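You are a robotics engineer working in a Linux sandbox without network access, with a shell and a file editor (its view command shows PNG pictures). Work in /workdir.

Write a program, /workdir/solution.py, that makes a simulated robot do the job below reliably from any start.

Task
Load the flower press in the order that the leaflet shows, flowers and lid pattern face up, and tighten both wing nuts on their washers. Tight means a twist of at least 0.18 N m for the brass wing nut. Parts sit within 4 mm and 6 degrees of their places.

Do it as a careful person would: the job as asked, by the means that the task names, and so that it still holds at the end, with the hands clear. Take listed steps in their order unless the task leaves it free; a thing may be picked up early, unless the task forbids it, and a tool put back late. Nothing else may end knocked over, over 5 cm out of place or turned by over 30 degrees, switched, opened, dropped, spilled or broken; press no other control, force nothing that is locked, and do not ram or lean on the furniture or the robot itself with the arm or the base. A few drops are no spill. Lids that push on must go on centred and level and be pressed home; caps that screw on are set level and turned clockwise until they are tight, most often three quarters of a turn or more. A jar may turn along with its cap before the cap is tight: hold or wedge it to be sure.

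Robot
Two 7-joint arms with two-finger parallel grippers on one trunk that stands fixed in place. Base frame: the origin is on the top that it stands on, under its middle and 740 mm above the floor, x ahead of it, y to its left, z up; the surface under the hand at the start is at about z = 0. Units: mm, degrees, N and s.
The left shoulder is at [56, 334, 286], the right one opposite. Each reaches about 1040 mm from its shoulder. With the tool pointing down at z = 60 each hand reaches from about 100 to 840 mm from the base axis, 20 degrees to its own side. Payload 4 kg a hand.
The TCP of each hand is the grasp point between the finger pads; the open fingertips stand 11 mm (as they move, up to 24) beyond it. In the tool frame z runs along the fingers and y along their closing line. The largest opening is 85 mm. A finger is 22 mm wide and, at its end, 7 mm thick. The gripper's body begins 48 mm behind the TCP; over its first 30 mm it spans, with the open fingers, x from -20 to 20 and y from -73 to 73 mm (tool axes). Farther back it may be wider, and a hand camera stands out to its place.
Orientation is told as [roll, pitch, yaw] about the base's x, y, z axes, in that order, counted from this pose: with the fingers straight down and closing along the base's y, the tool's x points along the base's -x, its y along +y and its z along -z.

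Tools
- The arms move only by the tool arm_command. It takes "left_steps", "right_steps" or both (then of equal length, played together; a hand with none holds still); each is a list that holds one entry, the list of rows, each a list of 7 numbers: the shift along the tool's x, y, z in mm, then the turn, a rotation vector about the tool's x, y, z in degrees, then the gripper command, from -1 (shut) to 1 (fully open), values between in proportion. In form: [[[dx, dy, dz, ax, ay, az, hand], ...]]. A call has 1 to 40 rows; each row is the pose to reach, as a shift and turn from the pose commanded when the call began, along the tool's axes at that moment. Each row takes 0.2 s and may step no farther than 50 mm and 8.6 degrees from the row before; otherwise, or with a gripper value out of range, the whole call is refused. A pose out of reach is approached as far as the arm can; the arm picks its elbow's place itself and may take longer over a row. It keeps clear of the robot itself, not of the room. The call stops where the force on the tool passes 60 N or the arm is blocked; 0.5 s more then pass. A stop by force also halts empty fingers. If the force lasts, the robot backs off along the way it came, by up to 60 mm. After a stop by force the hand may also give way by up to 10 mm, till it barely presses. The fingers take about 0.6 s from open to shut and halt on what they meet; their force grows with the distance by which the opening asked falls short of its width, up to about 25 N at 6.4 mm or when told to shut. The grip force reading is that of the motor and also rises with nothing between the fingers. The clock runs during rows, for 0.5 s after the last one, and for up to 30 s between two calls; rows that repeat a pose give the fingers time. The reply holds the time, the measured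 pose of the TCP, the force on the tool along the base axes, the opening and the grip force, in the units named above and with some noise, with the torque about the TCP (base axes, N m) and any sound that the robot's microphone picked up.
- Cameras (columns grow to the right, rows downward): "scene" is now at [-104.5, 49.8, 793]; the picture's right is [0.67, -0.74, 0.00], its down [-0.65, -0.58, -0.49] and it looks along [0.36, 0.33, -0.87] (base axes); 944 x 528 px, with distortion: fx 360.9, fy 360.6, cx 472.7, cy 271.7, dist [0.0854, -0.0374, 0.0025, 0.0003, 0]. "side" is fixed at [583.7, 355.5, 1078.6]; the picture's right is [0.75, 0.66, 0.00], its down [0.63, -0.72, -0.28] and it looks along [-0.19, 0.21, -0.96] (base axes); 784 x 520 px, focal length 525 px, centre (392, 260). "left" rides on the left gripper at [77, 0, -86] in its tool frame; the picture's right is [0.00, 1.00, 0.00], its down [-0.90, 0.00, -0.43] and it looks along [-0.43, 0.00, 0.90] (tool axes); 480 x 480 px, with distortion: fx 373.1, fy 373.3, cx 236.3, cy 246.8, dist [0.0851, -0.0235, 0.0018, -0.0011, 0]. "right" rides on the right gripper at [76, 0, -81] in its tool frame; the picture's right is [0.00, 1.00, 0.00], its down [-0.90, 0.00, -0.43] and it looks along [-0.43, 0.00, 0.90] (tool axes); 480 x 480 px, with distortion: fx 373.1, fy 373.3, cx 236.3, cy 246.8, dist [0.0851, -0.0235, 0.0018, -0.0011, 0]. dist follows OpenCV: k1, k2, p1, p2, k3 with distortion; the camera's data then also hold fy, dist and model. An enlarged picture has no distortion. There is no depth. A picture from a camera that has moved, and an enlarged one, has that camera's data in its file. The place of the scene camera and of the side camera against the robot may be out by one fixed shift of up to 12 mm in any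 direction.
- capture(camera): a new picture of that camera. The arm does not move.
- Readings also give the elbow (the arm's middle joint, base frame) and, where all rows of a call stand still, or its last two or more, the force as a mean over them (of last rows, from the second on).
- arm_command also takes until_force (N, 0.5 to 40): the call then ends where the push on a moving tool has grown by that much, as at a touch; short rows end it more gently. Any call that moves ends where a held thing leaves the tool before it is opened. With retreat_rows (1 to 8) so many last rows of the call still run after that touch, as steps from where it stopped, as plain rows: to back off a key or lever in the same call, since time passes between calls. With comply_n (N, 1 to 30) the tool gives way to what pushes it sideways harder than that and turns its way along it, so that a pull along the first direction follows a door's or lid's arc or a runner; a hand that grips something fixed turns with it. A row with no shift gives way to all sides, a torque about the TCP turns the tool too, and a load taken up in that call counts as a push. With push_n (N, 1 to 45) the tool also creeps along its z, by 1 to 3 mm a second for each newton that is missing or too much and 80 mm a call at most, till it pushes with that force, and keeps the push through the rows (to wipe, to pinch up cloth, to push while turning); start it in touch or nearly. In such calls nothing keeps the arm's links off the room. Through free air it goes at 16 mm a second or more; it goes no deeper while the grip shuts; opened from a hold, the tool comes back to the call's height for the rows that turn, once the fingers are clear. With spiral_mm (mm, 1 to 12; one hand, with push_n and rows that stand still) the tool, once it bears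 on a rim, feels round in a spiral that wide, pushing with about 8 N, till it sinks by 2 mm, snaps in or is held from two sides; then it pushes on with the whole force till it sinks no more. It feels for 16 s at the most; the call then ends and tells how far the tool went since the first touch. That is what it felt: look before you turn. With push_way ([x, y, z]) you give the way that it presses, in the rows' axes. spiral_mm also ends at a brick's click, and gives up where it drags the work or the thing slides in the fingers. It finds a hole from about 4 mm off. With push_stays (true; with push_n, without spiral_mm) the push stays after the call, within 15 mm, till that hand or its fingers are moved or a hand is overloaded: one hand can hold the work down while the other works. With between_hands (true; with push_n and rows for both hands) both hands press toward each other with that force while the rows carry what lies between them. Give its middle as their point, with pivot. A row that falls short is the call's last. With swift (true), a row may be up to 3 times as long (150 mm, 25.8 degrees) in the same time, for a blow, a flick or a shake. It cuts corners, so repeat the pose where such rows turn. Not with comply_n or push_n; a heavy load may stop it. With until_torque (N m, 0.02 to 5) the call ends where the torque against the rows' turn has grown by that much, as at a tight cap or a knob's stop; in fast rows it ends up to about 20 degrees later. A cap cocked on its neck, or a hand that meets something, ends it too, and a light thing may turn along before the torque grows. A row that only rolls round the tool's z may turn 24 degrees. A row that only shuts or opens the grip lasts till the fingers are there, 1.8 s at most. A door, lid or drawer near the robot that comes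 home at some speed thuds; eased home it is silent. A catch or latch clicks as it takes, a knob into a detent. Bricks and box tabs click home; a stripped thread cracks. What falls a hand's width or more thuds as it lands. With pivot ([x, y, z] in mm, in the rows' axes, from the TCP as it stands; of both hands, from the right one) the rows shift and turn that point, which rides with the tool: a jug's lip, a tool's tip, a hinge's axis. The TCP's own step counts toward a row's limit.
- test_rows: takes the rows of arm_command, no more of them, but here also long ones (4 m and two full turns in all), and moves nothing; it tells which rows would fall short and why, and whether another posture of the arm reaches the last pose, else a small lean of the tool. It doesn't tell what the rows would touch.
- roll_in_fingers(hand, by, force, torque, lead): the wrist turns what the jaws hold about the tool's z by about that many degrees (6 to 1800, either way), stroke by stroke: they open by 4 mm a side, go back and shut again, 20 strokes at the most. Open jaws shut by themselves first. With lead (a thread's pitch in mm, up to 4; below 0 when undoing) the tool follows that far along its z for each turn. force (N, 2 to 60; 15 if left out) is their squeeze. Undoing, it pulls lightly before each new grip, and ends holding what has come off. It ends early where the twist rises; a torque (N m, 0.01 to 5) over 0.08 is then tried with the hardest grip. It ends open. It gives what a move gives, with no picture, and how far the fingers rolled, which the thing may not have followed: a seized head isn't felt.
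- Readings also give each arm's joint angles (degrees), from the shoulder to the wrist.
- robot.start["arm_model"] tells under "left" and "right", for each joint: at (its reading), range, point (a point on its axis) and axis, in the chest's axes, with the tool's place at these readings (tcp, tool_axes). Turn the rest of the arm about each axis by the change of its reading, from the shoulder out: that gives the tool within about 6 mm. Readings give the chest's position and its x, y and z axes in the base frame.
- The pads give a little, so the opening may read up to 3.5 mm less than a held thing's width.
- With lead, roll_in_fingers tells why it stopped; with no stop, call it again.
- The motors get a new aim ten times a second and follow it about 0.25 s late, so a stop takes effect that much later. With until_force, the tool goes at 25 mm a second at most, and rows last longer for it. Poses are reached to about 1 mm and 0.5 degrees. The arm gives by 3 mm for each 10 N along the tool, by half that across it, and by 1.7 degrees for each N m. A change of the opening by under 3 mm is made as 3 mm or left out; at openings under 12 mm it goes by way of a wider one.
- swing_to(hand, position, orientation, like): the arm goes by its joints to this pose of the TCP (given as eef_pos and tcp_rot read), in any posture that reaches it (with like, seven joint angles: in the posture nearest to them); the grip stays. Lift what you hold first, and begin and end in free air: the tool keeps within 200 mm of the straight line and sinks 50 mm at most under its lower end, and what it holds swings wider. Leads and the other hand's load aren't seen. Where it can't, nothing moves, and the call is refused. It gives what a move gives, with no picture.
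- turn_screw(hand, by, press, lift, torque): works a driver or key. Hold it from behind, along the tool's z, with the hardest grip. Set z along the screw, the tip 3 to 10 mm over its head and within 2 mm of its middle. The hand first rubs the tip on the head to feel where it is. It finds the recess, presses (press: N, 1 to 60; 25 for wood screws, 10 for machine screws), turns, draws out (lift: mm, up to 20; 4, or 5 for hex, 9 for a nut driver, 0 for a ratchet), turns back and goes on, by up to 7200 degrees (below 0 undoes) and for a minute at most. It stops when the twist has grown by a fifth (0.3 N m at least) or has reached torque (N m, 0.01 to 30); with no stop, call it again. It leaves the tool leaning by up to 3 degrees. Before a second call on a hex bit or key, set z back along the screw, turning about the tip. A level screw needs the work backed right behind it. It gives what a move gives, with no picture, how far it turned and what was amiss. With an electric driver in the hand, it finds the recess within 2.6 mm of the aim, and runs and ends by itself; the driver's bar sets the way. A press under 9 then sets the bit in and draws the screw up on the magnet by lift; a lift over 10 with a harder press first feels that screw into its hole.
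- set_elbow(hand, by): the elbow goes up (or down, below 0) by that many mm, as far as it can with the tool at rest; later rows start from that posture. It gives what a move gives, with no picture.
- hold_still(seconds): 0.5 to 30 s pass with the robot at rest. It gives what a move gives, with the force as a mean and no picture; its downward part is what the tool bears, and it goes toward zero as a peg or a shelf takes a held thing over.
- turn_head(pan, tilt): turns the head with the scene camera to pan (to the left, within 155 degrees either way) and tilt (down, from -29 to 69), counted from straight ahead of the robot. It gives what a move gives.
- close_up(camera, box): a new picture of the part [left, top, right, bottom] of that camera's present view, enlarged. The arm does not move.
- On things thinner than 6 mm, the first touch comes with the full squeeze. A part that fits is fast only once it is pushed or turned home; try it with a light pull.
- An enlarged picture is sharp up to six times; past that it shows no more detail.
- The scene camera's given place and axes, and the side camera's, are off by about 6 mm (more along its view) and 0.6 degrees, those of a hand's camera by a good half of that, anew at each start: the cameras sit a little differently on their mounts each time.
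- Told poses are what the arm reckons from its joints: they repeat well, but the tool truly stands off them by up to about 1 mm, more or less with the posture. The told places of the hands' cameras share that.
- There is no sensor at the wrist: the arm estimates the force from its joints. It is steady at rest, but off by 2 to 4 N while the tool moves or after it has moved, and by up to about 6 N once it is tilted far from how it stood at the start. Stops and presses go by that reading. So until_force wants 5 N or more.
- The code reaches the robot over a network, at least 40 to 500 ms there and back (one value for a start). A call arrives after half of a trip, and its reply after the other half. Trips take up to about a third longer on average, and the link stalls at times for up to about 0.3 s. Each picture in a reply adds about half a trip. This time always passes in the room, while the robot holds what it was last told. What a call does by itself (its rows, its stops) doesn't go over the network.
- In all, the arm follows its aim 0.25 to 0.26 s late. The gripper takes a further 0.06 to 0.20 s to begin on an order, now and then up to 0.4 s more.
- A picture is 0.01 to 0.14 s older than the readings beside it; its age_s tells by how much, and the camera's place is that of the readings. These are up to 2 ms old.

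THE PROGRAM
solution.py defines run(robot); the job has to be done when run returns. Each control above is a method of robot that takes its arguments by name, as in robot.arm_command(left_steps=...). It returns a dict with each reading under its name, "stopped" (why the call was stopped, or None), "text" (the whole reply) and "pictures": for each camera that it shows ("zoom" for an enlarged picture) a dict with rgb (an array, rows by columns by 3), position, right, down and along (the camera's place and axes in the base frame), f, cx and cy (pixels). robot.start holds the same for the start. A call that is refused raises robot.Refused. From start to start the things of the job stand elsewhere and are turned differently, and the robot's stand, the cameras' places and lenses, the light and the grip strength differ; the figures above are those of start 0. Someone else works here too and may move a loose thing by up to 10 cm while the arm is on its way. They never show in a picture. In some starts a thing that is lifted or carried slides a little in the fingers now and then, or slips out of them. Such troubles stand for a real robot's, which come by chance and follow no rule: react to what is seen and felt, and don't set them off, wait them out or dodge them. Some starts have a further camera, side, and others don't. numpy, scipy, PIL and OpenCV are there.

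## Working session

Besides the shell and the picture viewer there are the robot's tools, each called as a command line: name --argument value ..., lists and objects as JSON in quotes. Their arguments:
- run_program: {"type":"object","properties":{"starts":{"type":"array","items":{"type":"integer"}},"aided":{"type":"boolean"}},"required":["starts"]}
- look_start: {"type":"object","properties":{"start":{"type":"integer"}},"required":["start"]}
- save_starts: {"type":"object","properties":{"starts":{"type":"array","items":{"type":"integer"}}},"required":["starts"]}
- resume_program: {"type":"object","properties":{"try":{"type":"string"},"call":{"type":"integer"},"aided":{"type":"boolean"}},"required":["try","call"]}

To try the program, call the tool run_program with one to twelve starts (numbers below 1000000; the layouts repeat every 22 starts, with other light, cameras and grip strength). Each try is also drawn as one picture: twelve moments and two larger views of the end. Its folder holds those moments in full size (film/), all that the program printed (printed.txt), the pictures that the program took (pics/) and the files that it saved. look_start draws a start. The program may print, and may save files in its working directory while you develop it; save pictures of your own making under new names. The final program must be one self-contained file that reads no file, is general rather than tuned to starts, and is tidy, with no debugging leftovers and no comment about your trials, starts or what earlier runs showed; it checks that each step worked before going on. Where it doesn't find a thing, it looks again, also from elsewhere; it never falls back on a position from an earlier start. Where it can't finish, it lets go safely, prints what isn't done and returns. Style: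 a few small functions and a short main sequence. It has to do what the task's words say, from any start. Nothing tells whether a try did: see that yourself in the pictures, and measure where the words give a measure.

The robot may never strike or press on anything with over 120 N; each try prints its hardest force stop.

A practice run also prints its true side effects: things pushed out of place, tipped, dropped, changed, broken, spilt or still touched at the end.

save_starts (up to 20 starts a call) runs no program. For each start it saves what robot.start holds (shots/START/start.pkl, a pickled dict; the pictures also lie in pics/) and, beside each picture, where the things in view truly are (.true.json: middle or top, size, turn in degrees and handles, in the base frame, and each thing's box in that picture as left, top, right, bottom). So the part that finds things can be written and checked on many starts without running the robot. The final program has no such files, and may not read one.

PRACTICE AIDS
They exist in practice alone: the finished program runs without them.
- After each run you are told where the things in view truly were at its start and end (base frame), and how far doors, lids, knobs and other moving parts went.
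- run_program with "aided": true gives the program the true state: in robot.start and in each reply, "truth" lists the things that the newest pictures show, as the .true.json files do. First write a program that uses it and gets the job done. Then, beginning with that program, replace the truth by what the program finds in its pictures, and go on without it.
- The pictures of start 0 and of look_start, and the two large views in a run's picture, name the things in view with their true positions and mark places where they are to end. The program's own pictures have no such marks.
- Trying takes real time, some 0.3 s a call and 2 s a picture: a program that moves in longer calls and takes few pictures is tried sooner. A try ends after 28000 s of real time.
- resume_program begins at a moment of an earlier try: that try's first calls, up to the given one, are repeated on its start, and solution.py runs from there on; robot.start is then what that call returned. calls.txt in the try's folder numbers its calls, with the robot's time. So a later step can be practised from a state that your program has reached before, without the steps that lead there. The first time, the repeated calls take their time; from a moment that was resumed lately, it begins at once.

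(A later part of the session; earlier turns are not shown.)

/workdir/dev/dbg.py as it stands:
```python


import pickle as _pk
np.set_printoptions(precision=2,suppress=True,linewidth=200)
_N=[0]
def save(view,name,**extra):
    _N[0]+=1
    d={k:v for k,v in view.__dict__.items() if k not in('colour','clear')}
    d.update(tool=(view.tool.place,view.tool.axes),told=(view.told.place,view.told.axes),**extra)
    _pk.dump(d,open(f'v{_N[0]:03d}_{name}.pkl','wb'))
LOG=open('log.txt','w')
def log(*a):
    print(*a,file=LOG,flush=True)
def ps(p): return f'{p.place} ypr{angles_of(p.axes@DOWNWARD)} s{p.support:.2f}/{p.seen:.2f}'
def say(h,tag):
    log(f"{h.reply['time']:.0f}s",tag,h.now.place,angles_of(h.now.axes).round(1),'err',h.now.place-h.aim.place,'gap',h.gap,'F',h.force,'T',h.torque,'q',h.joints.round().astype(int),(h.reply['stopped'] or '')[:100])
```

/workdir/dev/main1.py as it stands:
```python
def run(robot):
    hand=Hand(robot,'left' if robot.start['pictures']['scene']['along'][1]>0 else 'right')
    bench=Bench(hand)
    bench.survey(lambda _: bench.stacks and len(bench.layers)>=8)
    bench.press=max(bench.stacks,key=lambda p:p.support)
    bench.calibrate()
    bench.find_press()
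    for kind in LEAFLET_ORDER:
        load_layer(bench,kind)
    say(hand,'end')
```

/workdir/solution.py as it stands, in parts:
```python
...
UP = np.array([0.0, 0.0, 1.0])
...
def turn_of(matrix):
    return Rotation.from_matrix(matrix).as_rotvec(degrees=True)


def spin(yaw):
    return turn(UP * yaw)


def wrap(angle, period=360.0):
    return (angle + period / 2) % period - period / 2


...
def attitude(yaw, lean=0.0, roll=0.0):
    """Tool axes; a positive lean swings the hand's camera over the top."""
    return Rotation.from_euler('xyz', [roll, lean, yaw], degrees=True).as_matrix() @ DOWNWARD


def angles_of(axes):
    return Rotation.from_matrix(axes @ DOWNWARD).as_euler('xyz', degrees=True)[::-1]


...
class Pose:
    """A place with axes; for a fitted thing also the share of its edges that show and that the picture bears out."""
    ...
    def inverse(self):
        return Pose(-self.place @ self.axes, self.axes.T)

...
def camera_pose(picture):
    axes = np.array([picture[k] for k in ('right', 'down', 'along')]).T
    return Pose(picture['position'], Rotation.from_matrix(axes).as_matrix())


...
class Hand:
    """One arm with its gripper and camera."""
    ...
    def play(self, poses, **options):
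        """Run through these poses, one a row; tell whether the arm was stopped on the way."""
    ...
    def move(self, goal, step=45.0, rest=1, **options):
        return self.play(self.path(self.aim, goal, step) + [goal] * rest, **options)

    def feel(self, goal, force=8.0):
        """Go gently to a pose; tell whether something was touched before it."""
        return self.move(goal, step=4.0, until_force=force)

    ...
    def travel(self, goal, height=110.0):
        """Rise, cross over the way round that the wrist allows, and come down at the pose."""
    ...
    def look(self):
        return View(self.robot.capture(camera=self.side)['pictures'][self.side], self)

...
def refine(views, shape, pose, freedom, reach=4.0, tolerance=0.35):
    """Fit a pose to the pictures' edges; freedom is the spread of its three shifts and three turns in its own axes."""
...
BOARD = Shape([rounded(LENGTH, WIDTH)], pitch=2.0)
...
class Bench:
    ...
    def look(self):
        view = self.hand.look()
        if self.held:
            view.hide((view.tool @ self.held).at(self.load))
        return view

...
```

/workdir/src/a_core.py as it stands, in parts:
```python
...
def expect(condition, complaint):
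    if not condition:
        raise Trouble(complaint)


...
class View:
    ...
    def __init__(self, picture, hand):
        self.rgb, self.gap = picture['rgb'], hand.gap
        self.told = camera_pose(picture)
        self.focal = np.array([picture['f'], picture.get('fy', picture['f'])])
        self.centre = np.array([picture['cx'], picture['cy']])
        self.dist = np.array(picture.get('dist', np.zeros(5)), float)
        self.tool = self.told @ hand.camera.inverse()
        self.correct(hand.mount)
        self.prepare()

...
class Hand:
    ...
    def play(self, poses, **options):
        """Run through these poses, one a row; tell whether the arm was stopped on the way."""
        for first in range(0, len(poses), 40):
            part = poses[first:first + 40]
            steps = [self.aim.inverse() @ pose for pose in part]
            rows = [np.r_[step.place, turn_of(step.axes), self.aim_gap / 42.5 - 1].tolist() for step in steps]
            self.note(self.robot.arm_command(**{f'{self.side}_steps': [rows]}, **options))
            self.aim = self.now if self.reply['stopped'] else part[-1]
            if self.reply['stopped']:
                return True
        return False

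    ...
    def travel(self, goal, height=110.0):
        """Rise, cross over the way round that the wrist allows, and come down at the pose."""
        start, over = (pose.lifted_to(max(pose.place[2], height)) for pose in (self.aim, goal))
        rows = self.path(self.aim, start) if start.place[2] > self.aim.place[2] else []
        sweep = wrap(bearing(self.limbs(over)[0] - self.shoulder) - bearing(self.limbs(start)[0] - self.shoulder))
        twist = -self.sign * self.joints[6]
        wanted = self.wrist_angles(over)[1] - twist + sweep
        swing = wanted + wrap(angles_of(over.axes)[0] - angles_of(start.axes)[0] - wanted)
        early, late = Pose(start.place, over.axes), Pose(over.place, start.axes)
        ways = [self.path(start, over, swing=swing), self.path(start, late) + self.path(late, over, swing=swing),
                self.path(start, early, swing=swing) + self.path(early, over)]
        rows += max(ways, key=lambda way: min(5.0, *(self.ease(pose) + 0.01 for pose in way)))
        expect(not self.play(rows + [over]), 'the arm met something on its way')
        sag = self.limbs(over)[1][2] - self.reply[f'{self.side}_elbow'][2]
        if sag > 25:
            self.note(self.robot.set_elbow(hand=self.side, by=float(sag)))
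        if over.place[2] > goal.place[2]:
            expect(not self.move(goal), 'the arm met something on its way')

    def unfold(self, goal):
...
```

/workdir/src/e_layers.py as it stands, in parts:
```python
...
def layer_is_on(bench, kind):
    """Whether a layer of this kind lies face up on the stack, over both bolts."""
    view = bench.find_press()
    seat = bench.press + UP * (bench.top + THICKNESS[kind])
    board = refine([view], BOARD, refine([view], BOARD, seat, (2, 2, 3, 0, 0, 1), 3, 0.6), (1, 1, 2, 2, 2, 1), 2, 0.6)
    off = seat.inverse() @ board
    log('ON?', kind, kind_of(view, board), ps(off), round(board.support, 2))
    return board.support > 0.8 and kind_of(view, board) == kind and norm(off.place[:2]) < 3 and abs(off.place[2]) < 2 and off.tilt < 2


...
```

run_program --starts '[0,9]'

```text
start 0: the program crashed; ended at 237 s after 192 calls; force stops 0; side effects: none; picture: runs/011_start0/film.png
truly, at the start (base frame, mm): flower press base middle [422.0, 599.0, 33.0], turned 111.0 degrees; corrugated card layer middle [643.0, 649.0, 14.0], turned -176.0 degrees; blue daisy blotter middle [179.0, 503.0, 14.0], turned 175.0 degrees; corrugated card layer middle [185.0, 586.0, 14.0], turned 175.0 degrees; cream fern blotter middle [648.0, 566.0, 14.0], turned -176.0 degrees; corrugated card layer middle [653.0, 483.0, 14.0], turned -176.0 degrees; pink viola blotter middle [192.0, 669.0, 14.0], turned 175.0 degrees; corrugated card layer middle [172.0, 421.0, 14.0], turned 175.0 degrees; wooden press lid middle [658.0, 400.0, 17.0], turned -176.0 degrees; steel washer middle [457.0, 402.0, 16.0], turned 170.0 degrees; steel washer middle [408.0, 411.0, 16.0], turned 170.0 degrees; brass wing nut middle [350.0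, 379.0, 6.0], turned -67.0 degrees; brass wing nut middle [342.0, 650.0, 6.0], turned 93.0 degrees; flower press leaflet middle [451.0, 209.0, 133.0], turned 173.0 degrees; ribbed drying rack middle [182.0, 545.0, 6.0], turned 175.0 degrees; white tray middle [580.0, -35.0, 12.0], turned 0.0 degrees
truly, at the end (base frame, mm): flower press base middle [422.0, 599.0, 33.0], turned 111.0 degrees; corrugated card layer middle [423.0, 598.0, 25.0], turned -70.0 degrees; blue daisy blotter middle [423.0, 599.0, 21.0], turned -70.0 degrees; corrugated card layer middle [421.0, 599.0, 33.0], turned -69.0 degrees; cream fern blotter middle [422.0, 598.0, 29.0], turned -69.0 degrees; corrugated card layer middle [423.0, 598.0, 18.0], turned -69.0 degrees; pink viola blotter middle [421.0, 599.0, 37.0], turned -69.0 degrees; corrugated card layer middle [423.0, 599.0, 40.0], turned -69.0 degrees; wooden press lid middle [658.0, 400.0, 17.0], turned -176.0 degrees; steel washer middle [457.0, 402.0, 16.0], turned 170.0 degrees; steel washer middle [408.0, 411.0, 16.0], turned 170.0 degrees; brass wing nut middle [350.0, 379.0, 6.0], turned -67.0 degrees; brass wing nut middle [342.0, 650.0, 6.0], turned 93.0 degrees; hardware block middle [433.0, 407.0, 8.0], turned 170.0 degrees; ribbed drying rack middle [651.0, 525.0, 6.0], turned -176.0 degrees; ribbed drying rack middle [182.0, 545.0, 6.0], turned 175.0 degrees
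truly, parts that move: pink mailer left inner wall turns from 90 (shut) to 0 (open) degrees: 0 at the start, 0 to 0 on the way, 0 at the end; pink mailer left wall top turns from 90 (shut) to 0 (open) degrees: 0 at the start, 0 to 0 on the way, 0 at the end
Traceback (most recent call last):
  File "solution.py", line 767, in run
    load_layer(bench,kind)
    ~~~~~~~~~~^^^^^^^^^^^^
  File "solution.py", line 741, in load_layer
    expect(layer_is_on(bench, kind), 'not on')
    ~~~~~~^^^^^^^^^^^^^^^^^^^^^^^^^^^^^^^^^^^^
  File "solution.py", line 19, in expect
    raise Trouble(complaint)
<run_path>.Trouble: not on

start 9: the program crashed; ended at 205 s after 148 calls; force stops 0; side effects: none; picture: runs/011_start9/film.png
truly, at the start (base frame, mm): flower press base middle [585.0, -569.0, 33.0], turned 52.0 degrees; corrugated card layer middle [709.0, -804.0, 14.0], turned 92.0 degrees; blue daisy blotter middle [536.0, -344.0, 14.0], turned 89.0 degrees; corrugated card layer middle [619.0, -345.0, 14.0], turned 89.0 degrees; cream fern blotter middle [626.0, -807.0, 14.0], turned 92.0 degrees; corrugated card layer middle [543.0, -810.0, 14.0], turned 92.0 degrees; pink viola blotter middle [702.0, -346.0, 14.0], turned 89.0 degrees; corrugated card layer middle [453.0, -342.0, 14.0], turned 89.0 degrees; wooden press lid middle [460.0, -813.0, 17.0], turned 92.0 degrees; steel washer middle [452.0, -597.0, 16.0], turned 95.0 degrees; steel washer middle [447.0, -547.0, 16.0], turned 95.0 degrees; brass wing nut middle [456.0, -644.0, 17.0], turned 95.0 degrees; brass wing nut middle [762.0, -382.0, 6.0], turned 18.0 degrees; pink mailer left lid wing middle [452.0, -26.0, 2.0], turned to 0.0 degrees (shut 90.0, open 0.0); pink mailer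 left back ear middle [536.0, -33.0, 2.0], turned to 0.0 degrees (shut 90.0, open 0.0); pink mailer lid middle [452.0, 80.0, 2.0], turned to -0.0 degrees (shut 90.0, open 0.0)
truly, at the end (base frame, mm): flower press base middle [585.0, -570.0, 33.0], turned 52.0 degrees; corrugated card layer middle [709.0, -804.0, 14.0], turned 92.0 degrees; blue daisy blotter middle [585.0, -571.0, 21.0], turned 52.0 degrees; corrugated card layer middle [585.0, -571.0, 18.0], turned 52.0 degrees; cream fern blotter middle [584.0, -570.0, 29.0], turned 52.0 degrees; corrugated card layer middle [586.0, -571.0, 25.0], turned 52.0 degrees; pink viola blotter middle [702.0, -346.0, 14.0], turned 89.0 degrees; corrugated card layer middle [585.0, -571.0, 33.0], turned 52.0 degrees; wooden press lid middle [460.0, -813.0, 17.0], turned 92.0 degrees; steel washer middle [452.0, -597.0, 16.0], turned 95.0 degrees; steel washer middle [447.0, -547.0, 16.0], turned 95.0 degrees; brass wing nut middle [456.0, -644.0, 17.0], turned 95.0 degrees; brass wing nut middle [762.0, -382.0, 6.0], turned 18.0 degrees; hardware block middle [450.0, -572.0, 8.0], turned 95.0 degrees; pink mailer left lid wing middle [452.0, -26.0, 2.0], turned to 0.0 degrees (shut 90.0, open 0.0); pink mailer left back ear middle [536.0, -33.0, 2.0], turned to 0.0 degrees (shut 90.0, open 0.0)
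truly, parts that move: pink mailer left lid wing turns from 90 (shut) to 0 (open) degrees: 0 at the start, 0 to 0 on the way, 0 at the end; pink mailer left back ear turns from 90 (shut) to 0 (open) degrees: 0 at the start, 0 to 0 on the way, 0 at the end; pink mailer lid turns from 90 (shut) to 0 (open) degrees: -0 at the start, -0 to -0 on the way, -0 at the end; pink mailer left inner wall turns from 90 (shut) to 0 (open) degrees: 0 at the start, 0 to 0 on the way, 0 at the end
Traceback (most recent call last):
  File "solution.py", line 767, in run
    load_layer(bench,kind)
    ~~~~~~~~~~^^^^^^^^^^^^
  File "solution.py", line 741, in load_layer
    expect(layer_is_on(bench, kind), 'not on')
    ~~~~~~^^^^^^^^^^^^^^^^^^^^^^^^^^^^^^^^^^^^
  File "solution.py", line 19, in expect
    raise Trouble(complaint)
<run_path>.Trouble: not on
```

```bash
cd /workdir; for s in 0 9; do grep -E '^(mount|ON|tip|through|layer)' runs/011_start$s/log.txt | cut -c1-130 | awk '/^layer/{printf "%s %s %s | ", $2,$(NF-1),$NF; next} /^through/{printf "%s | ",$0; next} /^tip/{printf "%s\n",$0; next} {print}' | tr -s ' '; done
```

```text
mount [ 2.31 0.23 -3.4 -0.3 0.03 -0.03 422.1 599.03 110.77] misfit 0.5839874339339762 2.2134899818472036 6
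card 0 180 | through [-1.06 -0.62 57.54] ypr[-0.19 -0.21 -0.94] | tip [-0.13 -0.03 0. ] 0.95
ON? card card [-0.52 -0.17 0.15] ypr[ 0.41 -0.51 -0.1 ] s0.00/0.00 0.99
daisy -18 0 | through [-1.73 0.25 57.54] ypr[-179.9 0.53 -0.34] | tip [-1.07 -0. 0. ] 0.81
ON? daisy daisy [ 0.65 -0.24 0.58] ypr[-0.27 -0.47 0.1 ] s0.00/0.00 0.95
card 0 180 | through [-1.03 0.14 57.83] ypr[-0.26 -0.12 -0.16] | tip [0.07 0.04 0. ] 0.97
ON? card card [-0.33 -0.05 0.2 ] ypr[ 0.16 -0.48 0.11] s0.00/0.00 0.99
fern 0 180 | through [-0.74 -0.03 58.3 ] ypr[-0.14 -0.3 -0.23] | tip [-0.18 0.04 0. ] 0.84
ON? fern fern [-0.53 0.41 1.08] ypr[-0.01 -0.59 -0.23] s0.00/0.00 0.99
card 12 180 | through [ 0.21 0.73 58.05] ypr[-179.96 -0.09 0.62] | tip [-0.18 0.07 0. ] 0.85
ON? card card [-0.91 0.72 1.25] ypr[ 0.07 -0.16 0.01] s0.00/0.00 0.97
viola 12 180 | through [ 0.64 0.51 58.42] ypr[-179.87 -0.11 0.38] | tip [-0.23 -0.04 0. ] 0.89
ON? viola viola [-0.12 0.74 0.6 ] ypr[ 0.15 0.25 -0.03] s0.00/0.00 0.99
card -30 0 | card -30 0 | through [-1.99 0.48 58.66] ypr[179.92 -0.12 -0.09] | tip [-1.32 0.07 0. ] 0.93
ON? card card [0.15 0.01 3.12] ypr[ 0.16 -2.35 -0.36] s0.00/0.00 1.0
mount [ -2.78 -3.56 -1.31 0.31 0.41 -0.22 585.02 -570.19 52.08] misfit 0.9117548957998934 2.9212845885730303 6
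card 0 180 | through [-0.54 0.66 57.49] ypr[-0.16 0.03 0.78] | tip [0.01 0.31 0. ] 0.96
ON? card card [-0.73 -0.53 0.14] ypr[ 0.05 -0.34 -0.08] s0.00/0.00 1.0
daisy 0 180 | through [-0.71 0.13 57.84] ypr[ 0.09 0.5 -0.6 ] | tip [-0.05 0.33 0. ] 0.96
ON? daisy daisy [-0.46 -0.42 -0.01] ypr[ 0.23 -0.21 -0.08] s0.00/0.00 1.0
card 0 180 | through [-0.41 -0.15 57.34] ypr[-0.11 -0.73 -0.44] | tip [0.1 0.45 0. ] 0.99
ON? card card [-0.14 -0.75 0.04] ypr[ 0.19 -0.32 -0.12] s0.00/0.00 0.99
fern 18 0 | through [-0.13 -0.29 58.1 ] ypr[ 0.14 -0.43 -0.02] | tip [ 0.24 -0.56 0. ] 0.8
ON? fern fern [-0.86 0.75 1.03] ypr[-0.11 0.76 -0.06] s0.00/0.00 0.99
card 0 180 | through [-0.23 -0.35 57.58] ypr[ 0.13 0.1 -1.24] | tip [0.46 0.56 0. ] 0.96
ON? card card [-0.79 -0.12 5.17] ypr[-0.24 -0.08 4.55] s0.00/0.00 0.86
```

```bash
cd /workdir; grep -E '^(held|through|[0-9]+s (ent|gri))' runs/011_start0/log.txt | cut -c1-125 | tr -s ' ' | sed -n '1,12p;37,42p'
```

```text
47s gripped [653.6 482.8 31.3] [-176.3 -0.1 -0.2] err [ 0.21 -0.14 0.01] gap 54.0 F [0.6 0. 1.3] T [0.23 0.06 0.12] q 
held [ 0.57 -0.64 14.71] ypr[-179.94 -0.19 0.68] 0.96 0.73 54.0
held [ 0.61 -0.64 15.1 ] ypr[-179.95 -0.14 0.49] 0.98 0.73 54.0
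58s entered [423.5 598.4 72.3] [-69.3 0. -0.4] err [-0.21 0.1 -0.25] gap 54.0 F [0.9 0.2 0. ] T [-0.03 0.13 0.06] q 
held [ 0.62 -0.75 15.08] ypr[-179.94 -0.13 1.37] 0.97 0.73 54.0
through [-1.06 -0.62 57.54] ypr[-0.19 -0.21 -0.94]
73s gripped [184.9 503.4 33.1] [175.7 -18. 0. ] err [-0.06 0.68 0.57] gap 54.0 F [ 0.1 -0.5 0.4] T [ 0.02 -0.1 0.15]
held [ 0.23 -0.66 18.92] ypr[ 0.14 18.04 -0.12] 0.99 0.84 54.0
held [ 0.21 -0.6 19.03] ypr[ 0.12 17.95 -0.05] 0.97 0.84 54.0
84s entered [420.6 603.6 74.8] [-68.9 -17.6 -0.3] err [-0.39 -0.52 -0.14] gap 54.0 F [ 0. -0.1 1.1] T [0.2 0.04 0.15] q 
held [ 0.22 -0.58 19.05] ypr[ 0.11 18. 0.05] 0.91 0.84 54.0
through [-1.73 0.25 57.54] ypr[-179.9 0.53 -0.34]
220s gripped [181.2 420.5 31.3] [175.3 -30.1 0. ] err [-0.63 0.95 -0.28] gap 54.0 F [0.6 0.1 1.5] T [-0.05 -0.05 0.04] q
held [-0. -0.58 17.66] ypr[-0.17 30.21 -0. ] 1.0 1.0 54.0
held [-0.05 -0.52 17.75] ypr[-0.24 30.15 -0.08] 0.97 1.0 54.0
231s entered [419.3 606.6 73.4] [-69.4 -30.3 -0.1] err [-0.88 0.05 0.05] gap 54.0 F [-0.7 1.3 1.7] T [-0.03 -0.13 0.25
held [-0.07 -0.54 17.7 ] ypr[-0.22 30.12 -0.09] 0.95 1.0 54.0
through [-1.99 0.48 58.66] ypr[179.92 -0.12 -0.09]
```

```bash
cd /workdir; cat > dev/e5.py <<'E'
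def run(robot):
    h=Hand(robot,'left')
    def e(t):
        log(t.ljust(8),(h.now.place-h.aim.place)@spin(-69),wrap(angles_of(h.now.axes)-angles_of(h.aim.axes)).round(1),'|',end=' ')
    global log
    def log(*a,end='\n'): print(*a,file=LOG,flush=True,end=end)
    for lean,frm in((0,(650,480)),(-25,(200,500)),(12,(200,500))):
        h.travel(Pose([*frm,110],attitude(175,lean)))
        g=Pose([422,599,96],attitude(-69,lean))
        h.travel(g,96);e('travel');h.play([h.aim]*5);e('wait');log()
        h.move(g+UP*-4,step=10);e('-4');h.move(g+UP*-9,rest=2);e('-9');log()
        h.move(g+UP*-13,rest=2);e('-13');h.play([h.aim]*5);e('wait');log()
        h.feel(g+UP*-26);e('-26');h.play([h.aim]*5);e('wait');log()
        h.move(h.aim+spin(-69)@[.5,0,0]);e('x+.5');h.move(h.aim+spin(-69)@[.5,0,0]);e('x+.5');log()
        h.move(h.aim+spin(-69)@[0,.5,0]);e('y+.5');h.move(h.aim+spin(-69)@[0,.5,0]);e('y+.5');log()
        v=h.look();log('cam-now',v.tool.place-h.now.place)
E
cat src/*.py dev/dbg.py dev/e5.py > solution.py
```

```text
(no output)
```

run_program --starts '[3]'

```text
start 3: the program ran to its end; ended at 75 s after 42 calls; force stops 0; side effects: none; picture: runs/012_start3/film.png
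truly, at the start (base frame, mm): flower press base middle [432.0, 474.0, 33.0], turned -175.0 degrees; corrugated card layer middle [641.0, 669.0, 14.0], turned -175.0 degrees; blue daisy blotter middle [173.0, 494.0, 14.0], turned -179.0 degrees; corrugated card layer middle [171.0, 577.0, 14.0], turned -179.0 degrees; cream fern blotter middle [648.0, 586.0, 14.0], turned -175.0 degrees; corrugated card layer middle [655.0, 503.0, 14.0], turned -175.0 degrees; pink viola blotter middle [170.0, 660.0, 14.0], turned -179.0 degrees; corrugated card layer middle [175.0, 411.0, 14.0], turned -179.0 degrees; wooden press lid middle [662.0, 421.0, 17.0], turned -175.0 degrees; steel washer middle [445.0, 402.0, 16.0], turned -180.0 degrees; steel washer middle [395.0, 402.0, 16.0], turned -180.0 degrees; brass wing nut middle [339.0, 628.0, 6.0], turned 121.0 degrees; brass wing nut middle [406.0, 374.0, 8.0], turned -178.0 degrees; flower press leaflet middle [484.0, 226.0, 133.0], turned 175.0 degrees; pressing block middle [290.0, -200.0, 18.0], turned 20.0 degrees; white tray middle [580.0, -35.0, 12.0], turned 0.0 degrees
truly, at the end (base frame, mm): flower press base middle [432.0, 474.0, 33.0], turned -175.0 degrees; corrugated card layer middle [641.0, 669.0, 14.0], turned -175.0 degrees; blue daisy blotter middle [173.0, 494.0, 14.0], turned -179.0 degrees; corrugated card layer middle [171.0, 577.0, 14.0], turned -179.0 degrees; cream fern blotter middle [648.0, 586.0, 14.0], turned -175.0 degrees; corrugated card layer middle [655.0, 503.0, 14.0], turned -175.0 degrees; pink viola blotter middle [170.0, 660.0, 14.0], turned -179.0 degrees; corrugated card layer middle [175.0, 411.0, 14.0], turned -179.0 degrees; wooden press lid middle [662.0, 421.0, 17.0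], turned -175.0 degrees; steel washer middle [445.0, 402.0, 16.0], turned -180.0 degrees; steel washer middle [395.0, 402.0, 16.0], turned -180.0 degrees; brass wing nut middle [339.0, 628.0, 6.0], turned 121.0 degrees; brass wing nut middle [406.0, 374.0, 8.0], turned -178.0 degrees; hardware block middle [420.0, 402.0, 8.0], turned -180.0 degrees; ribbed drying rack middle [651.0, 545.0, 6.0], turned -175.0 degrees; ribbed drying rack middle [172.0, 535.0, 6.0], turned -179.0 degrees
```

```bash
cd /workdir; cat runs/012_start3/log.txt | tr -s ' '
```

```text
travel [-0.58 0.44 0.2 ] [0. 0.1 0.2] | wait [-0.32 0.55 0. ] [-0.1 0.1 0.2] | 
-4 [ 0.32 -0.01 -0.2 ] [-0.1 0.1 0.1] | -9 [ 0.17 0.15 -0.2 ] [-0.1 0.1 0.2] | 
-13 [0.29 0.21 0. ] [-0.1 0.1 0.2] | wait [0.29 0.21 0. ] [-0.1 0.1 0.2] | 
-26 [ 0.24 0.34 -0.4 ] [-0.1 0.1 0.1] | wait [ 0.18 0.47 -0.2 ] [-0.1 0.1 0.2] | 
x+.5 [-0.32 0.47 -0.2 ] [-0.1 0.1 0.2] | x+.5 [ 0.69 0.21 -0.1 ] [-0.1 0.1 0.2] | 
y+.5 [-0.03 0.63 -0.2 ] [-0.1 0.1 0.2] | y+.5 [-0.03 0.13 -0.2 ] [-0.1 0.1 0.2] | 
cam-now [-0.09 0.97 0.32]
travel [-0.58 0.44 0.1 ] [ 0.1 -0.1 -0.1] | wait [-0.52 0.31 0. ] [ 0. -0.1 -0.1] | 
-4 [-0.52 0.31 -0.6 ] [ 0. -0.1 -0.1] | -9 [ 0.11 0.28 -0.2 ] [ 0. -0.1 -0.1] | 
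-13 [-0.12 0.26 0.3 ] [ 0. -0.1 -0.1] | wait [-0.12 0.26 0.3 ] [ 0. -0.1 -0.1] | 
-26 [-0.16 0.7 -0.7 ] [ 0. -0.1 -0.1] | wait [-0.25 0.74 -0.5 ] [ 0. -0.1 -0.1] | 
x+.5 [-0.75 0.74 -0.5 ] [ 0. -0.1 -0.1] | x+.5 [ 0.13 0.42 -0.4 ] [-0. 0. -0.1] | 
y+.5 [ 0.09 -0.17 -0.5 ] [ 0. -0.1 -0.1] | y+.5 [ 0.78 0.57 -0.4 ] [ 0. -0.1 -0.1] | 
cam-now [-0.03 0.65 0.07]
travel [-0.82 9.85 0.2 ] [0. 0. 0.1] | wait [-0.92 9.89 0.4 ] [-0.1 0. 0.1] | 
-4 [-0.06 9.34 0.1 ] [-0.1 0. 0.1] | -9 [-0.24 9.41 -0.2 ] [-0.1 0. 0.1] | 
-13 [-0.11 9.47 -0.3 ] [-0.1 0. 0.1] | wait [-0.11 9.47 -0.3 ] [-0.1 0. 0.1] | 
-26 [-0.65 9.46 0.1 ] [-0.1 0. 0.1] | wait [-0.62 9.56 0.3 ] [-0.1 0. 0.1] | 
x+.5 [-1.12 9.56 0.3 ] [-0.1 0. 0.1] | x+.5 [-0.22 9.56 0.4 ] [-0.1 0. 0.1] | 
y+.5 [-0.98 9.88 0.3 ] [-0.1 0. 0.1] | y+.5 [-0.98 9.38 0.4 ] [-0.1 0. 0.1] | 
cam-now [-0.11 1.1 0.04]
```

```bash
cd /workdir; cat > dev/e5.py <<'E'
def run(robot):
    h=Hand(robot,'left')
    log('start',h.camera.place,turn_of(h.camera.axes))
    for p,y,l in (((420,550,150),-69,0),((420,550,150),21,0),((420,550,150),111,0),((420,550,150),200,0),((650,500,150),200,10),((200,500,110),175,12)):
        h.travel(Pose(p,attitude(y,l)));txt=h.reply['text']
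        c=h.now.inverse()@camera_pose(robot.capture(camera='left')['pictures']['left'])
        h.play([h.aim]*4)
        d=h.now.inverse()@camera_pose(robot.capture(camera='left')['pictures']['left'])
        log(p,y,c.place,turn_of(c.axes),d.place,turn_of(d.axes))
    log(txt[:420]);log([k for k in h.reply if not k.startswith(('left','right'))])
E
cat src/*.py dev/dbg.py dev/e5.py > solution.py
```

```text
(no output)
```

run_program --starts '[3]'

```text
start 3: the program ran to its end; ended at 39 s after 25 calls; force stops 0; side effects: none; picture: runs/013_start3/film.png
truly, at the start (base frame, mm): flower press base middle [432.0, 474.0, 33.0], turned -175.0 degrees; corrugated card layer middle [641.0, 669.0, 14.0], turned -175.0 degrees; blue daisy blotter middle [173.0, 494.0, 14.0], turned -179.0 degrees; corrugated card layer middle [171.0, 577.0, 14.0], turned -179.0 degrees; cream fern blotter middle [648.0, 586.0, 14.0], turned -175.0 degrees; corrugated card layer middle [655.0, 503.0, 14.0], turned -175.0 degrees; pink viola blotter middle [170.0, 660.0, 14.0], turned -179.0 degrees; corrugated card layer middle [175.0, 411.0, 14.0], turned -179.0 degrees; wooden press lid middle [662.0, 421.0, 17.0], turned -175.0 degrees; steel washer middle [445.0, 402.0, 16.0], turned -180.0 degrees; steel washer middle [395.0, 402.0, 16.0], turned -180.0 degrees; brass wing nut middle [339.0, 628.0, 6.0], turned 121.0 degrees; brass wing nut middle [406.0, 374.0, 8.0], turned -178.0 degrees; flower press leaflet middle [484.0, 226.0, 133.0], turned 175.0 degrees; pressing block middle [290.0, -200.0, 18.0], turned 20.0 degrees; white tray middle [580.0, -35.0, 12.0], turned 0.0 degrees
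truly, at the end (base frame, mm): flower press base middle [432.0, 474.0, 33.0], turned -175.0 degrees; corrugated card layer middle [641.0, 669.0, 14.0], turned -175.0 degrees; blue daisy blotter middle [173.0, 494.0, 14.0], turned -179.0 degrees; corrugated card layer middle [171.0, 577.0, 14.0], turned -179.0 degrees; cream fern blotter middle [648.0, 586.0, 14.0], turned -175.0 degrees; corrugated card layer middle [655.0, 503.0, 14.0], turned -175.0 degrees; pink viola blotter middle [170.0, 660.0, 14.0], turned -179.0 degrees; corrugated card layer middle [175.0, 411.0, 14.0], turned -179.0 degrees; wooden press lid middle [662.0, 421.0, 17.0], turned -175.0 degrees; steel washer middle [445.0, 402.0, 16.0], turned -180.0 degrees; steel washer middle [395.0, 402.0, 16.0], turned -180.0 degrees; brass wing nut middle [339.0, 628.0, 6.0], turned 121.0 degrees; brass wing nut middle [406.0, 374.0, 8.0], turned -178.0 degrees; ribbed drying rack middle [172.0, 535.0, 6.0], turned -179.0 degrees; wax melt box middle [15.0, 430.0, 9.0], turned -96.0 degrees; hardware block middle [420.0, 402.0, 8.0], turned -180.0 degrees
```

```bash
cd /workdir; cat runs/013_start3/log.txt | tr -s ' '
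```

```text
start [ 75.9 0.3 -87.1] [-19.96 -19.98 88.35]
(420, 550, 150) -69 [ 77.09 0.32 -86.47] [-19.98 -20.06 88.34] [ 76.86 0.51 -87.07] [-20.04 -19.98 88.38]
(420, 550, 150) 21 [ 76.46 0.17 -87. ] [-20.02 -20. 88.37] [ 76.33 0.1 -87. ] [-20.03 -19.99 88.31]
(420, 550, 150) 111 [ 76.81 -0.46 -86.97] [-19.98 -19.94 88.4 ] [ 76.97 -0.61 -86.97] [-19.98 -19.94 88.4 ]
(420, 550, 150) 200 [ 77.32 0.14 -87.3 ] [-20.01 -19.96 88.44] [ 77.34 0.23 -87.2 ] [-20.03 -19.96 88.37]
(650, 500, 150) 200 [ 77.85 0.09 -87.02] [-19.97 -19.9 88.3 ] [ 77.75 0. -86.93] [-20.04 -19.97 88.4 ]
(200, 500, 110) 175 [ 77.48 -0.08 -86.89] [-19.97 -20.04 88.29] [ 77.4 -0.33 -87.01] [-20.05 -19.98 88.31]
time: 37.3
left_eef_pos: [217.3, 500.2, 111.6]
left_tcp_rot: [0.3, 11.9, 176.1]
left_wrist_force: [2.0, 0.2, -0.6]
left_ft_torque: [0.14, 0.25, 0.04]
left_finger_gap: 85.2
left_gripper_force: 0.1
left_joint angles: [-107.3, 16.8, -53.6, 144.9, 9.6, 19.3, 50.5]
left_elbow: [18.0, 438.9, 690.2]
left hand out of reach, approached as far as the arm can: row 11 (row 11: joint 4 at its end (1 is at the shoulder); short by 
['stopped', 'text', 'time', 'chest position', 'chest axes', 'head pan, tilt', 'pictures']
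```

```bash
cd /workdir
python3 - <<'E'
s=open('src/a_core.py').read()
s=s.replace("""        self.told = camera_pose(picture)
""","""        self.tool = Pose(hand.now.place, camera_pose(picture).axes @ hand.camera.axes.T)
        self.told = self.tool @ hand.camera
""").replace("        self.tool = self.told @ hand.camera.inverse()\n","")
s=s.replace("""            self.aim = self.now if self.reply['stopped'] else part[-1]
""","""            self.aim = self.now if self.reply['stopped'] or 'out of reach' in self.reply['text'] else part[-1]
""")
s=s.replace("""        expect(not self.play(rows + [over]), 'the arm met something on its way')
""","""        expect(not self.play(rows + [over] * 2), 'the arm met something on its way')
""")
s=s.replace("""        if over.place[2] > goal.place[2]:
            expect(not self.move(goal), 'the arm met something on its way')
""","""        miss = self.now.place - self.aim.place
        self.aim = self.now if norm(miss) > 2 else self.aim + 0.3 * miss
        if norm(self.aim.place - goal.place) > 1.5:
            expect(not self.move(goal, rest=2), 'the arm met something on its way')
""")
open('src/a_core.py','w').write(s)
s=open('src/e_layers.py').read()
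s=s.replace("""    board = refine([view], BOARD, refine([view], BOARD, seat, (2, 2, 3, 0, 0, 1), 3, 0.6), (1, 1, 2, 2, 2, 1), 2, 0.6)
""","""    board = refine([view], BOARD, seat, (1, 1, 0, 0, 0, 1), 2.5, 1.0)
""").replace(" and abs(off.place[2]) < 2 and off.tilt < 2","")
open('src/e_layers.py','w').write(s)
E
cat src/*.py dev/dbg.py dev/main1.py > solution.py; python3 -c "import solution"; rm -f log.txt
cat > dev/lay.sh <<'E'
for d in "$@"; do echo "== $d"; grep -E '^(mount|ON|tip|through|layer)' $d/log.txt | cut -c1-130 | awk '/^layer/{printf "%s %s %s | ", $2,$(NF-1),$NF; next} /^through/{$1="";printf "%s | ",$0; next} /^tip/{printf "%s | ",$0; next} /^ON/{print $3,$NF;next} {print}' | tr -s ' '; done
E
```

```text
(no output)
```

run_program --starts '[0,9]'

```text
start 0: the program ran to its end; ended at 267 s after 213 calls; force stops 0; side effects: none; picture: runs/014_start0/film.png
truly, at the start (base frame, mm): flower press base middle [422.0, 599.0, 33.0], turned 111.0 degrees; corrugated card layer middle [643.0, 649.0, 14.0], turned -176.0 degrees; blue daisy blotter middle [179.0, 503.0, 14.0], turned 175.0 degrees; corrugated card layer middle [185.0, 586.0, 14.0], turned 175.0 degrees; cream fern blotter middle [648.0, 566.0, 14.0], turned -176.0 degrees; corrugated card layer middle [653.0, 483.0, 14.0], turned -176.0 degrees; pink viola blotter middle [192.0, 669.0, 14.0], turned 175.0 degrees; corrugated card layer middle [172.0, 421.0, 14.0], turned 175.0 degrees; wooden press lid middle [658.0, 400.0, 17.0], turned -176.0 degrees; steel washer middle [457.0, 402.0, 16.0], turned 170.0 degrees; steel washer middle [408.0, 411.0, 16.0], turned 170.0 degrees; brass wing nut middle [350.0, 379.0, 6.0], turned -67.0 degrees; brass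 wing nut middle [342.0, 650.0, 6.0], turned 93.0 degrees; flower press leaflet middle [451.0, 209.0, 133.0], turned 173.0 degrees; ribbed drying rack middle [182.0, 545.0, 6.0], turned 175.0 degrees; white tray middle [580.0, -35.0, 12.0], turned 0.0 degrees
truly, at the end (base frame, mm): flower press base middle [422.0, 599.0, 33.0], turned 111.0 degrees; corrugated card layer middle [422.0, 599.0, 25.0], turned -69.0 degrees; blue daisy blotter middle [422.0, 599.0, 21.0], turned -70.0 degrees; corrugated card layer middle [423.0, 599.0, 33.0], turned -69.0 degrees; cream fern blotter middle [422.0, 599.0, 29.0], turned -69.0 degrees; corrugated card layer middle [423.0, 599.0, 18.0], turned -69.0 degrees; pink viola blotter middle [422.0, 600.0, 36.0], turned -69.0 degrees; corrugated card layer middle [422.0, 599.0, 40.0], turned -69.0 degrees; wooden press lid middle [422.0, 599.0, 47.0], turned 111.0 degrees; steel washer middle [457.0, 402.0, 16.0], turned 170.0 degrees; steel washer middle [408.0, 411.0, 16.0], turned 170.0 degrees; brass wing nut middle [350.0, 379.0, 6.0], turned -67.0 degrees; brass wing nut middle [342.0, 650.0, 6.0], turned 93.0 degrees; hardware block middle [433.0, 407.0, 8.0], turned 170.0 degrees; ribbed drying rack middle [651.0, 525.0, 6.0], turned -176.0 degrees; ribbed drying rack middle [182.0, 545.0, 6.0], turned 175.0 degrees
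truly, parts that move: pink mailer left inner wall turns from 90 (shut) to 0 (open) degrees: 0 at the start, 0 to 0 on the way, 0 at the end; pink mailer left wall top turns from 90 (shut) to 0 (open) degrees: 0 at the start, 0 to 0 on the way, 0 at the end

start 9: the program crashed; ended at 268 s after 188 calls; force stops 0; side effects: press card is still touched; picture: runs/014_start9/film.png
truly, at the start (base frame, mm): flower press base middle [585.0, -569.0, 33.0], turned 52.0 degrees; corrugated card layer middle [709.0, -804.0, 14.0], turned 92.0 degrees; blue daisy blotter middle [536.0, -344.0, 14.0], turned 89.0 degrees; corrugated card layer middle [619.0, -345.0, 14.0], turned 89.0 degrees; cream fern blotter middle [626.0, -807.0, 14.0], turned 92.0 degrees; corrugated card layer middle [543.0, -810.0, 14.0], turned 92.0 degrees; pink viola blotter middle [702.0, -346.0, 14.0], turned 89.0 degrees; corrugated card layer middle [453.0, -342.0, 14.0], turned 89.0 degrees; wooden press lid middle [460.0, -813.0, 17.0], turned 92.0 degrees; steel washer middle [452.0, -597.0, 16.0], turned 95.0 degrees; steel washer middle [447.0, -547.0, 16.0], turned 95.0 degrees; brass wing nut middle [456.0, -644.0, 17.0], turned 95.0 degrees; brass wing nut middle [762.0, -382.0, 6.0], turned 18.0 degrees; pink mailer left lid wing middle [452.0, -26.0, 2.0], turned to 0.0 degrees (shut 90.0, open 0.0); pink mailer left back ear middle [536.0, -33.0, 2.0], turned to 0.0 degrees (shut 90.0, open 0.0); pink mailer lid middle [452.0, 80.0, 2.0], turned to -0.0 degrees (shut 90.0, open 0.0)
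truly, at the end (base frame, mm): flower press base middle [585.0, -569.0, 33.0], turned 52.0 degrees; corrugated card layer middle [585.0, -570.0, 57.0], turned -129.0 degrees; blue daisy blotter middle [585.0, -570.0, 21.0], turned 52.0 degrees; corrugated card layer middle [585.0, -570.0, 18.0], turned 51.0 degrees; cream fern blotter middle [586.0, -569.0, 29.0], turned 52.0 degrees; corrugated card layer middle [585.0, -569.0, 25.0], turned -129.0 degrees; pink viola blotter middle [585.0, -570.0, 37.0], turned 52.0 degrees; corrugated card layer middle [585.0, -570.0, 33.0], turned 52.0 degrees; wooden press lid middle [460.0, -813.0, 17.0], turned 92.0 degrees; steel washer middle [452.0, -597.0, 16.0], turned 95.0 degrees; steel washer middle [447.0, -547.0, 16.0], turned 95.0 degrees; brass wing nut middle [456.0, -644.0, 17.0], turned 95.0 degrees; brass wing nut middle [762.0, -382.0, 6.0], turned 18.0 degrees; hardware block middle [450.0, -572.0, 8.0], turned 95.0 degrees; ribbed drying rack middle [584.0, -809.0, 6.0], turned 92.0 degrees; ribbed drying rack middle [578.0, -344.0, 6.0], turned 89.0 degrees
truly, parts that move: pink mailer left lid wing turns from 90 (shut) to 0 (open) degrees: 0 at the start, 0 to 0 on the way, 0 at the end; pink mailer left back ear turns from 90 (shut) to 0 (open) degrees: 0 at the start, 0 to 0 on the way, 0 at the end; pink mailer lid turns from 90 (shut) to 0 (open) degrees: -0 at the start, -0 to -0 on the way, -0 at the end; pink mailer left inner wall turns from 90 (shut) to 0 (open) degrees: 0 at the start, 0 to 0 on the way, 0 at the end
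Traceback (most recent call last):
  File "solution.py", line 769, in run
    load_layer(bench,kind)
    ~~~~~~~~~~^^^^^^^^^^^^
  File "solution.py", line 742, in load_layer
    thread_layer(bench, kind)
    ~~~~~~~~~~~~^^^^^^^^^^^^^
  File "solution.py", line 723, in thread_layer
    expect(tip.support > 0.6, 'the bolts have not come through the layer')
    ~~~~~~^^^^^^^^^^^^^^^^^^^^^^^^^^^^^^^^^^^^^^^^^^^^^^^^^^^^^^^^^^^^^^^^
  File "solution.py", line 19, in expect
    raise Trouble(complaint)
<run_path>.Trouble: the bolts have not come through the layer
```

```bash
cd /workdir; bash dev/lay.sh runs/014*
```

```text
== runs/014_start0
mount [ 2.03 0.89 -3.56 -0.25 -0.01 -0.04 422.33 599.33 110.81] misfit 0.2897124008908781 1.1856126290409867 6
card 0 180 | [-0.23 0.27 58.08] ypr[-0.28 0. -0.13] | tip [-0.02 0.39 0. ] 0.9 | card 1.0
daisy -18 0 | [ 0.37 -0.32 57.76] ypr[-179.73 0.22 0.12] | tip [ 0.14 -0.1 0. ] 0.87 | daisy 0.96
card 0 180 | [-0.18 -0.01 58.68] ypr[-0.07 -0.19 -0.69] | tip [0.03 0.03 0. ] 1.0 | card 0.99
fern 0 180 | [ 0.67 -0.11 58.02] ypr[-0.17 -0.18 -0.21] | tip [ 0.07 -0.13 0. ] 0.83 | fern 1.0
card 12 180 | [-0.06 -0.14 58.06] ypr[-179.75 0.41 0.06] | tip [-0.07 0.38 0. ] 0.87 | card 0.99
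viola 12 180 | [-1.08 -0.22 57.83] ypr[-179.68 0.03 0.48] | tip [-0.43 0.25 0. ] 0.88 | viola 0.99
card -30 0 | [ 0.02 0.28 58.29] ypr[179.96 0.39 -0.09] | tip [0.73 0.03 0. ] 0.94 | card 1.0
lid 0 180 | [ 0.21 0.99 57.66] ypr[-179.91 -0.2 -1.01] | tip [-0.24 0.19 0. ] 0.94 | lid 1.0
== runs/014_start9
mount [ -2.54 -3.3 -1.04 0.24 0.28 -0.02 584.98 -570.01 51.9 ] misfit 0.69389980288209 2.7518829430911182 6
card 0 180 | [-0.31 -0. 57.6 ] ypr[ 0.04 0.08 -0.25] | tip [0.37 0.69 0. ] 0.96 | card 1.0
daisy 0 180 | [-0.06 0.1 57.95] ypr[-0.03 0.25 -0.44] | tip [0.28 0.19 0. ] 1.0 | daisy 1.0
card 0 180 | [-0.68 0.24 57.22] ypr[-179.75 0.18 0.04] | tip [0.37 0.26 0. ] 0.93 | card 0.99
fern 12 0 | [-0.58 -0.03 57.79] ypr[-0.33 0.2 -0.09] | tip [ 0.23 -0.04 0. ] 0.78 | fern 1.0
card 0 180 | [ 0.83 0.17 58.6 ] ypr[-0.31 0.35 -1.02] | tip [0.36 0.26 0. ] 0.93 | card 0.99
viola 0 180 | [ 0.29 0.21 57.27] ypr[-0.35 0.38 -1.05] | tip [0.4 0.8 0. ] 0.98 | viola 0.99
card 36 0 | [-0.44 0.23 57.53] ypr[179.69 -1.92 -0.39] | tip [-1.86 2.36 0. ] 0.0 | 
```

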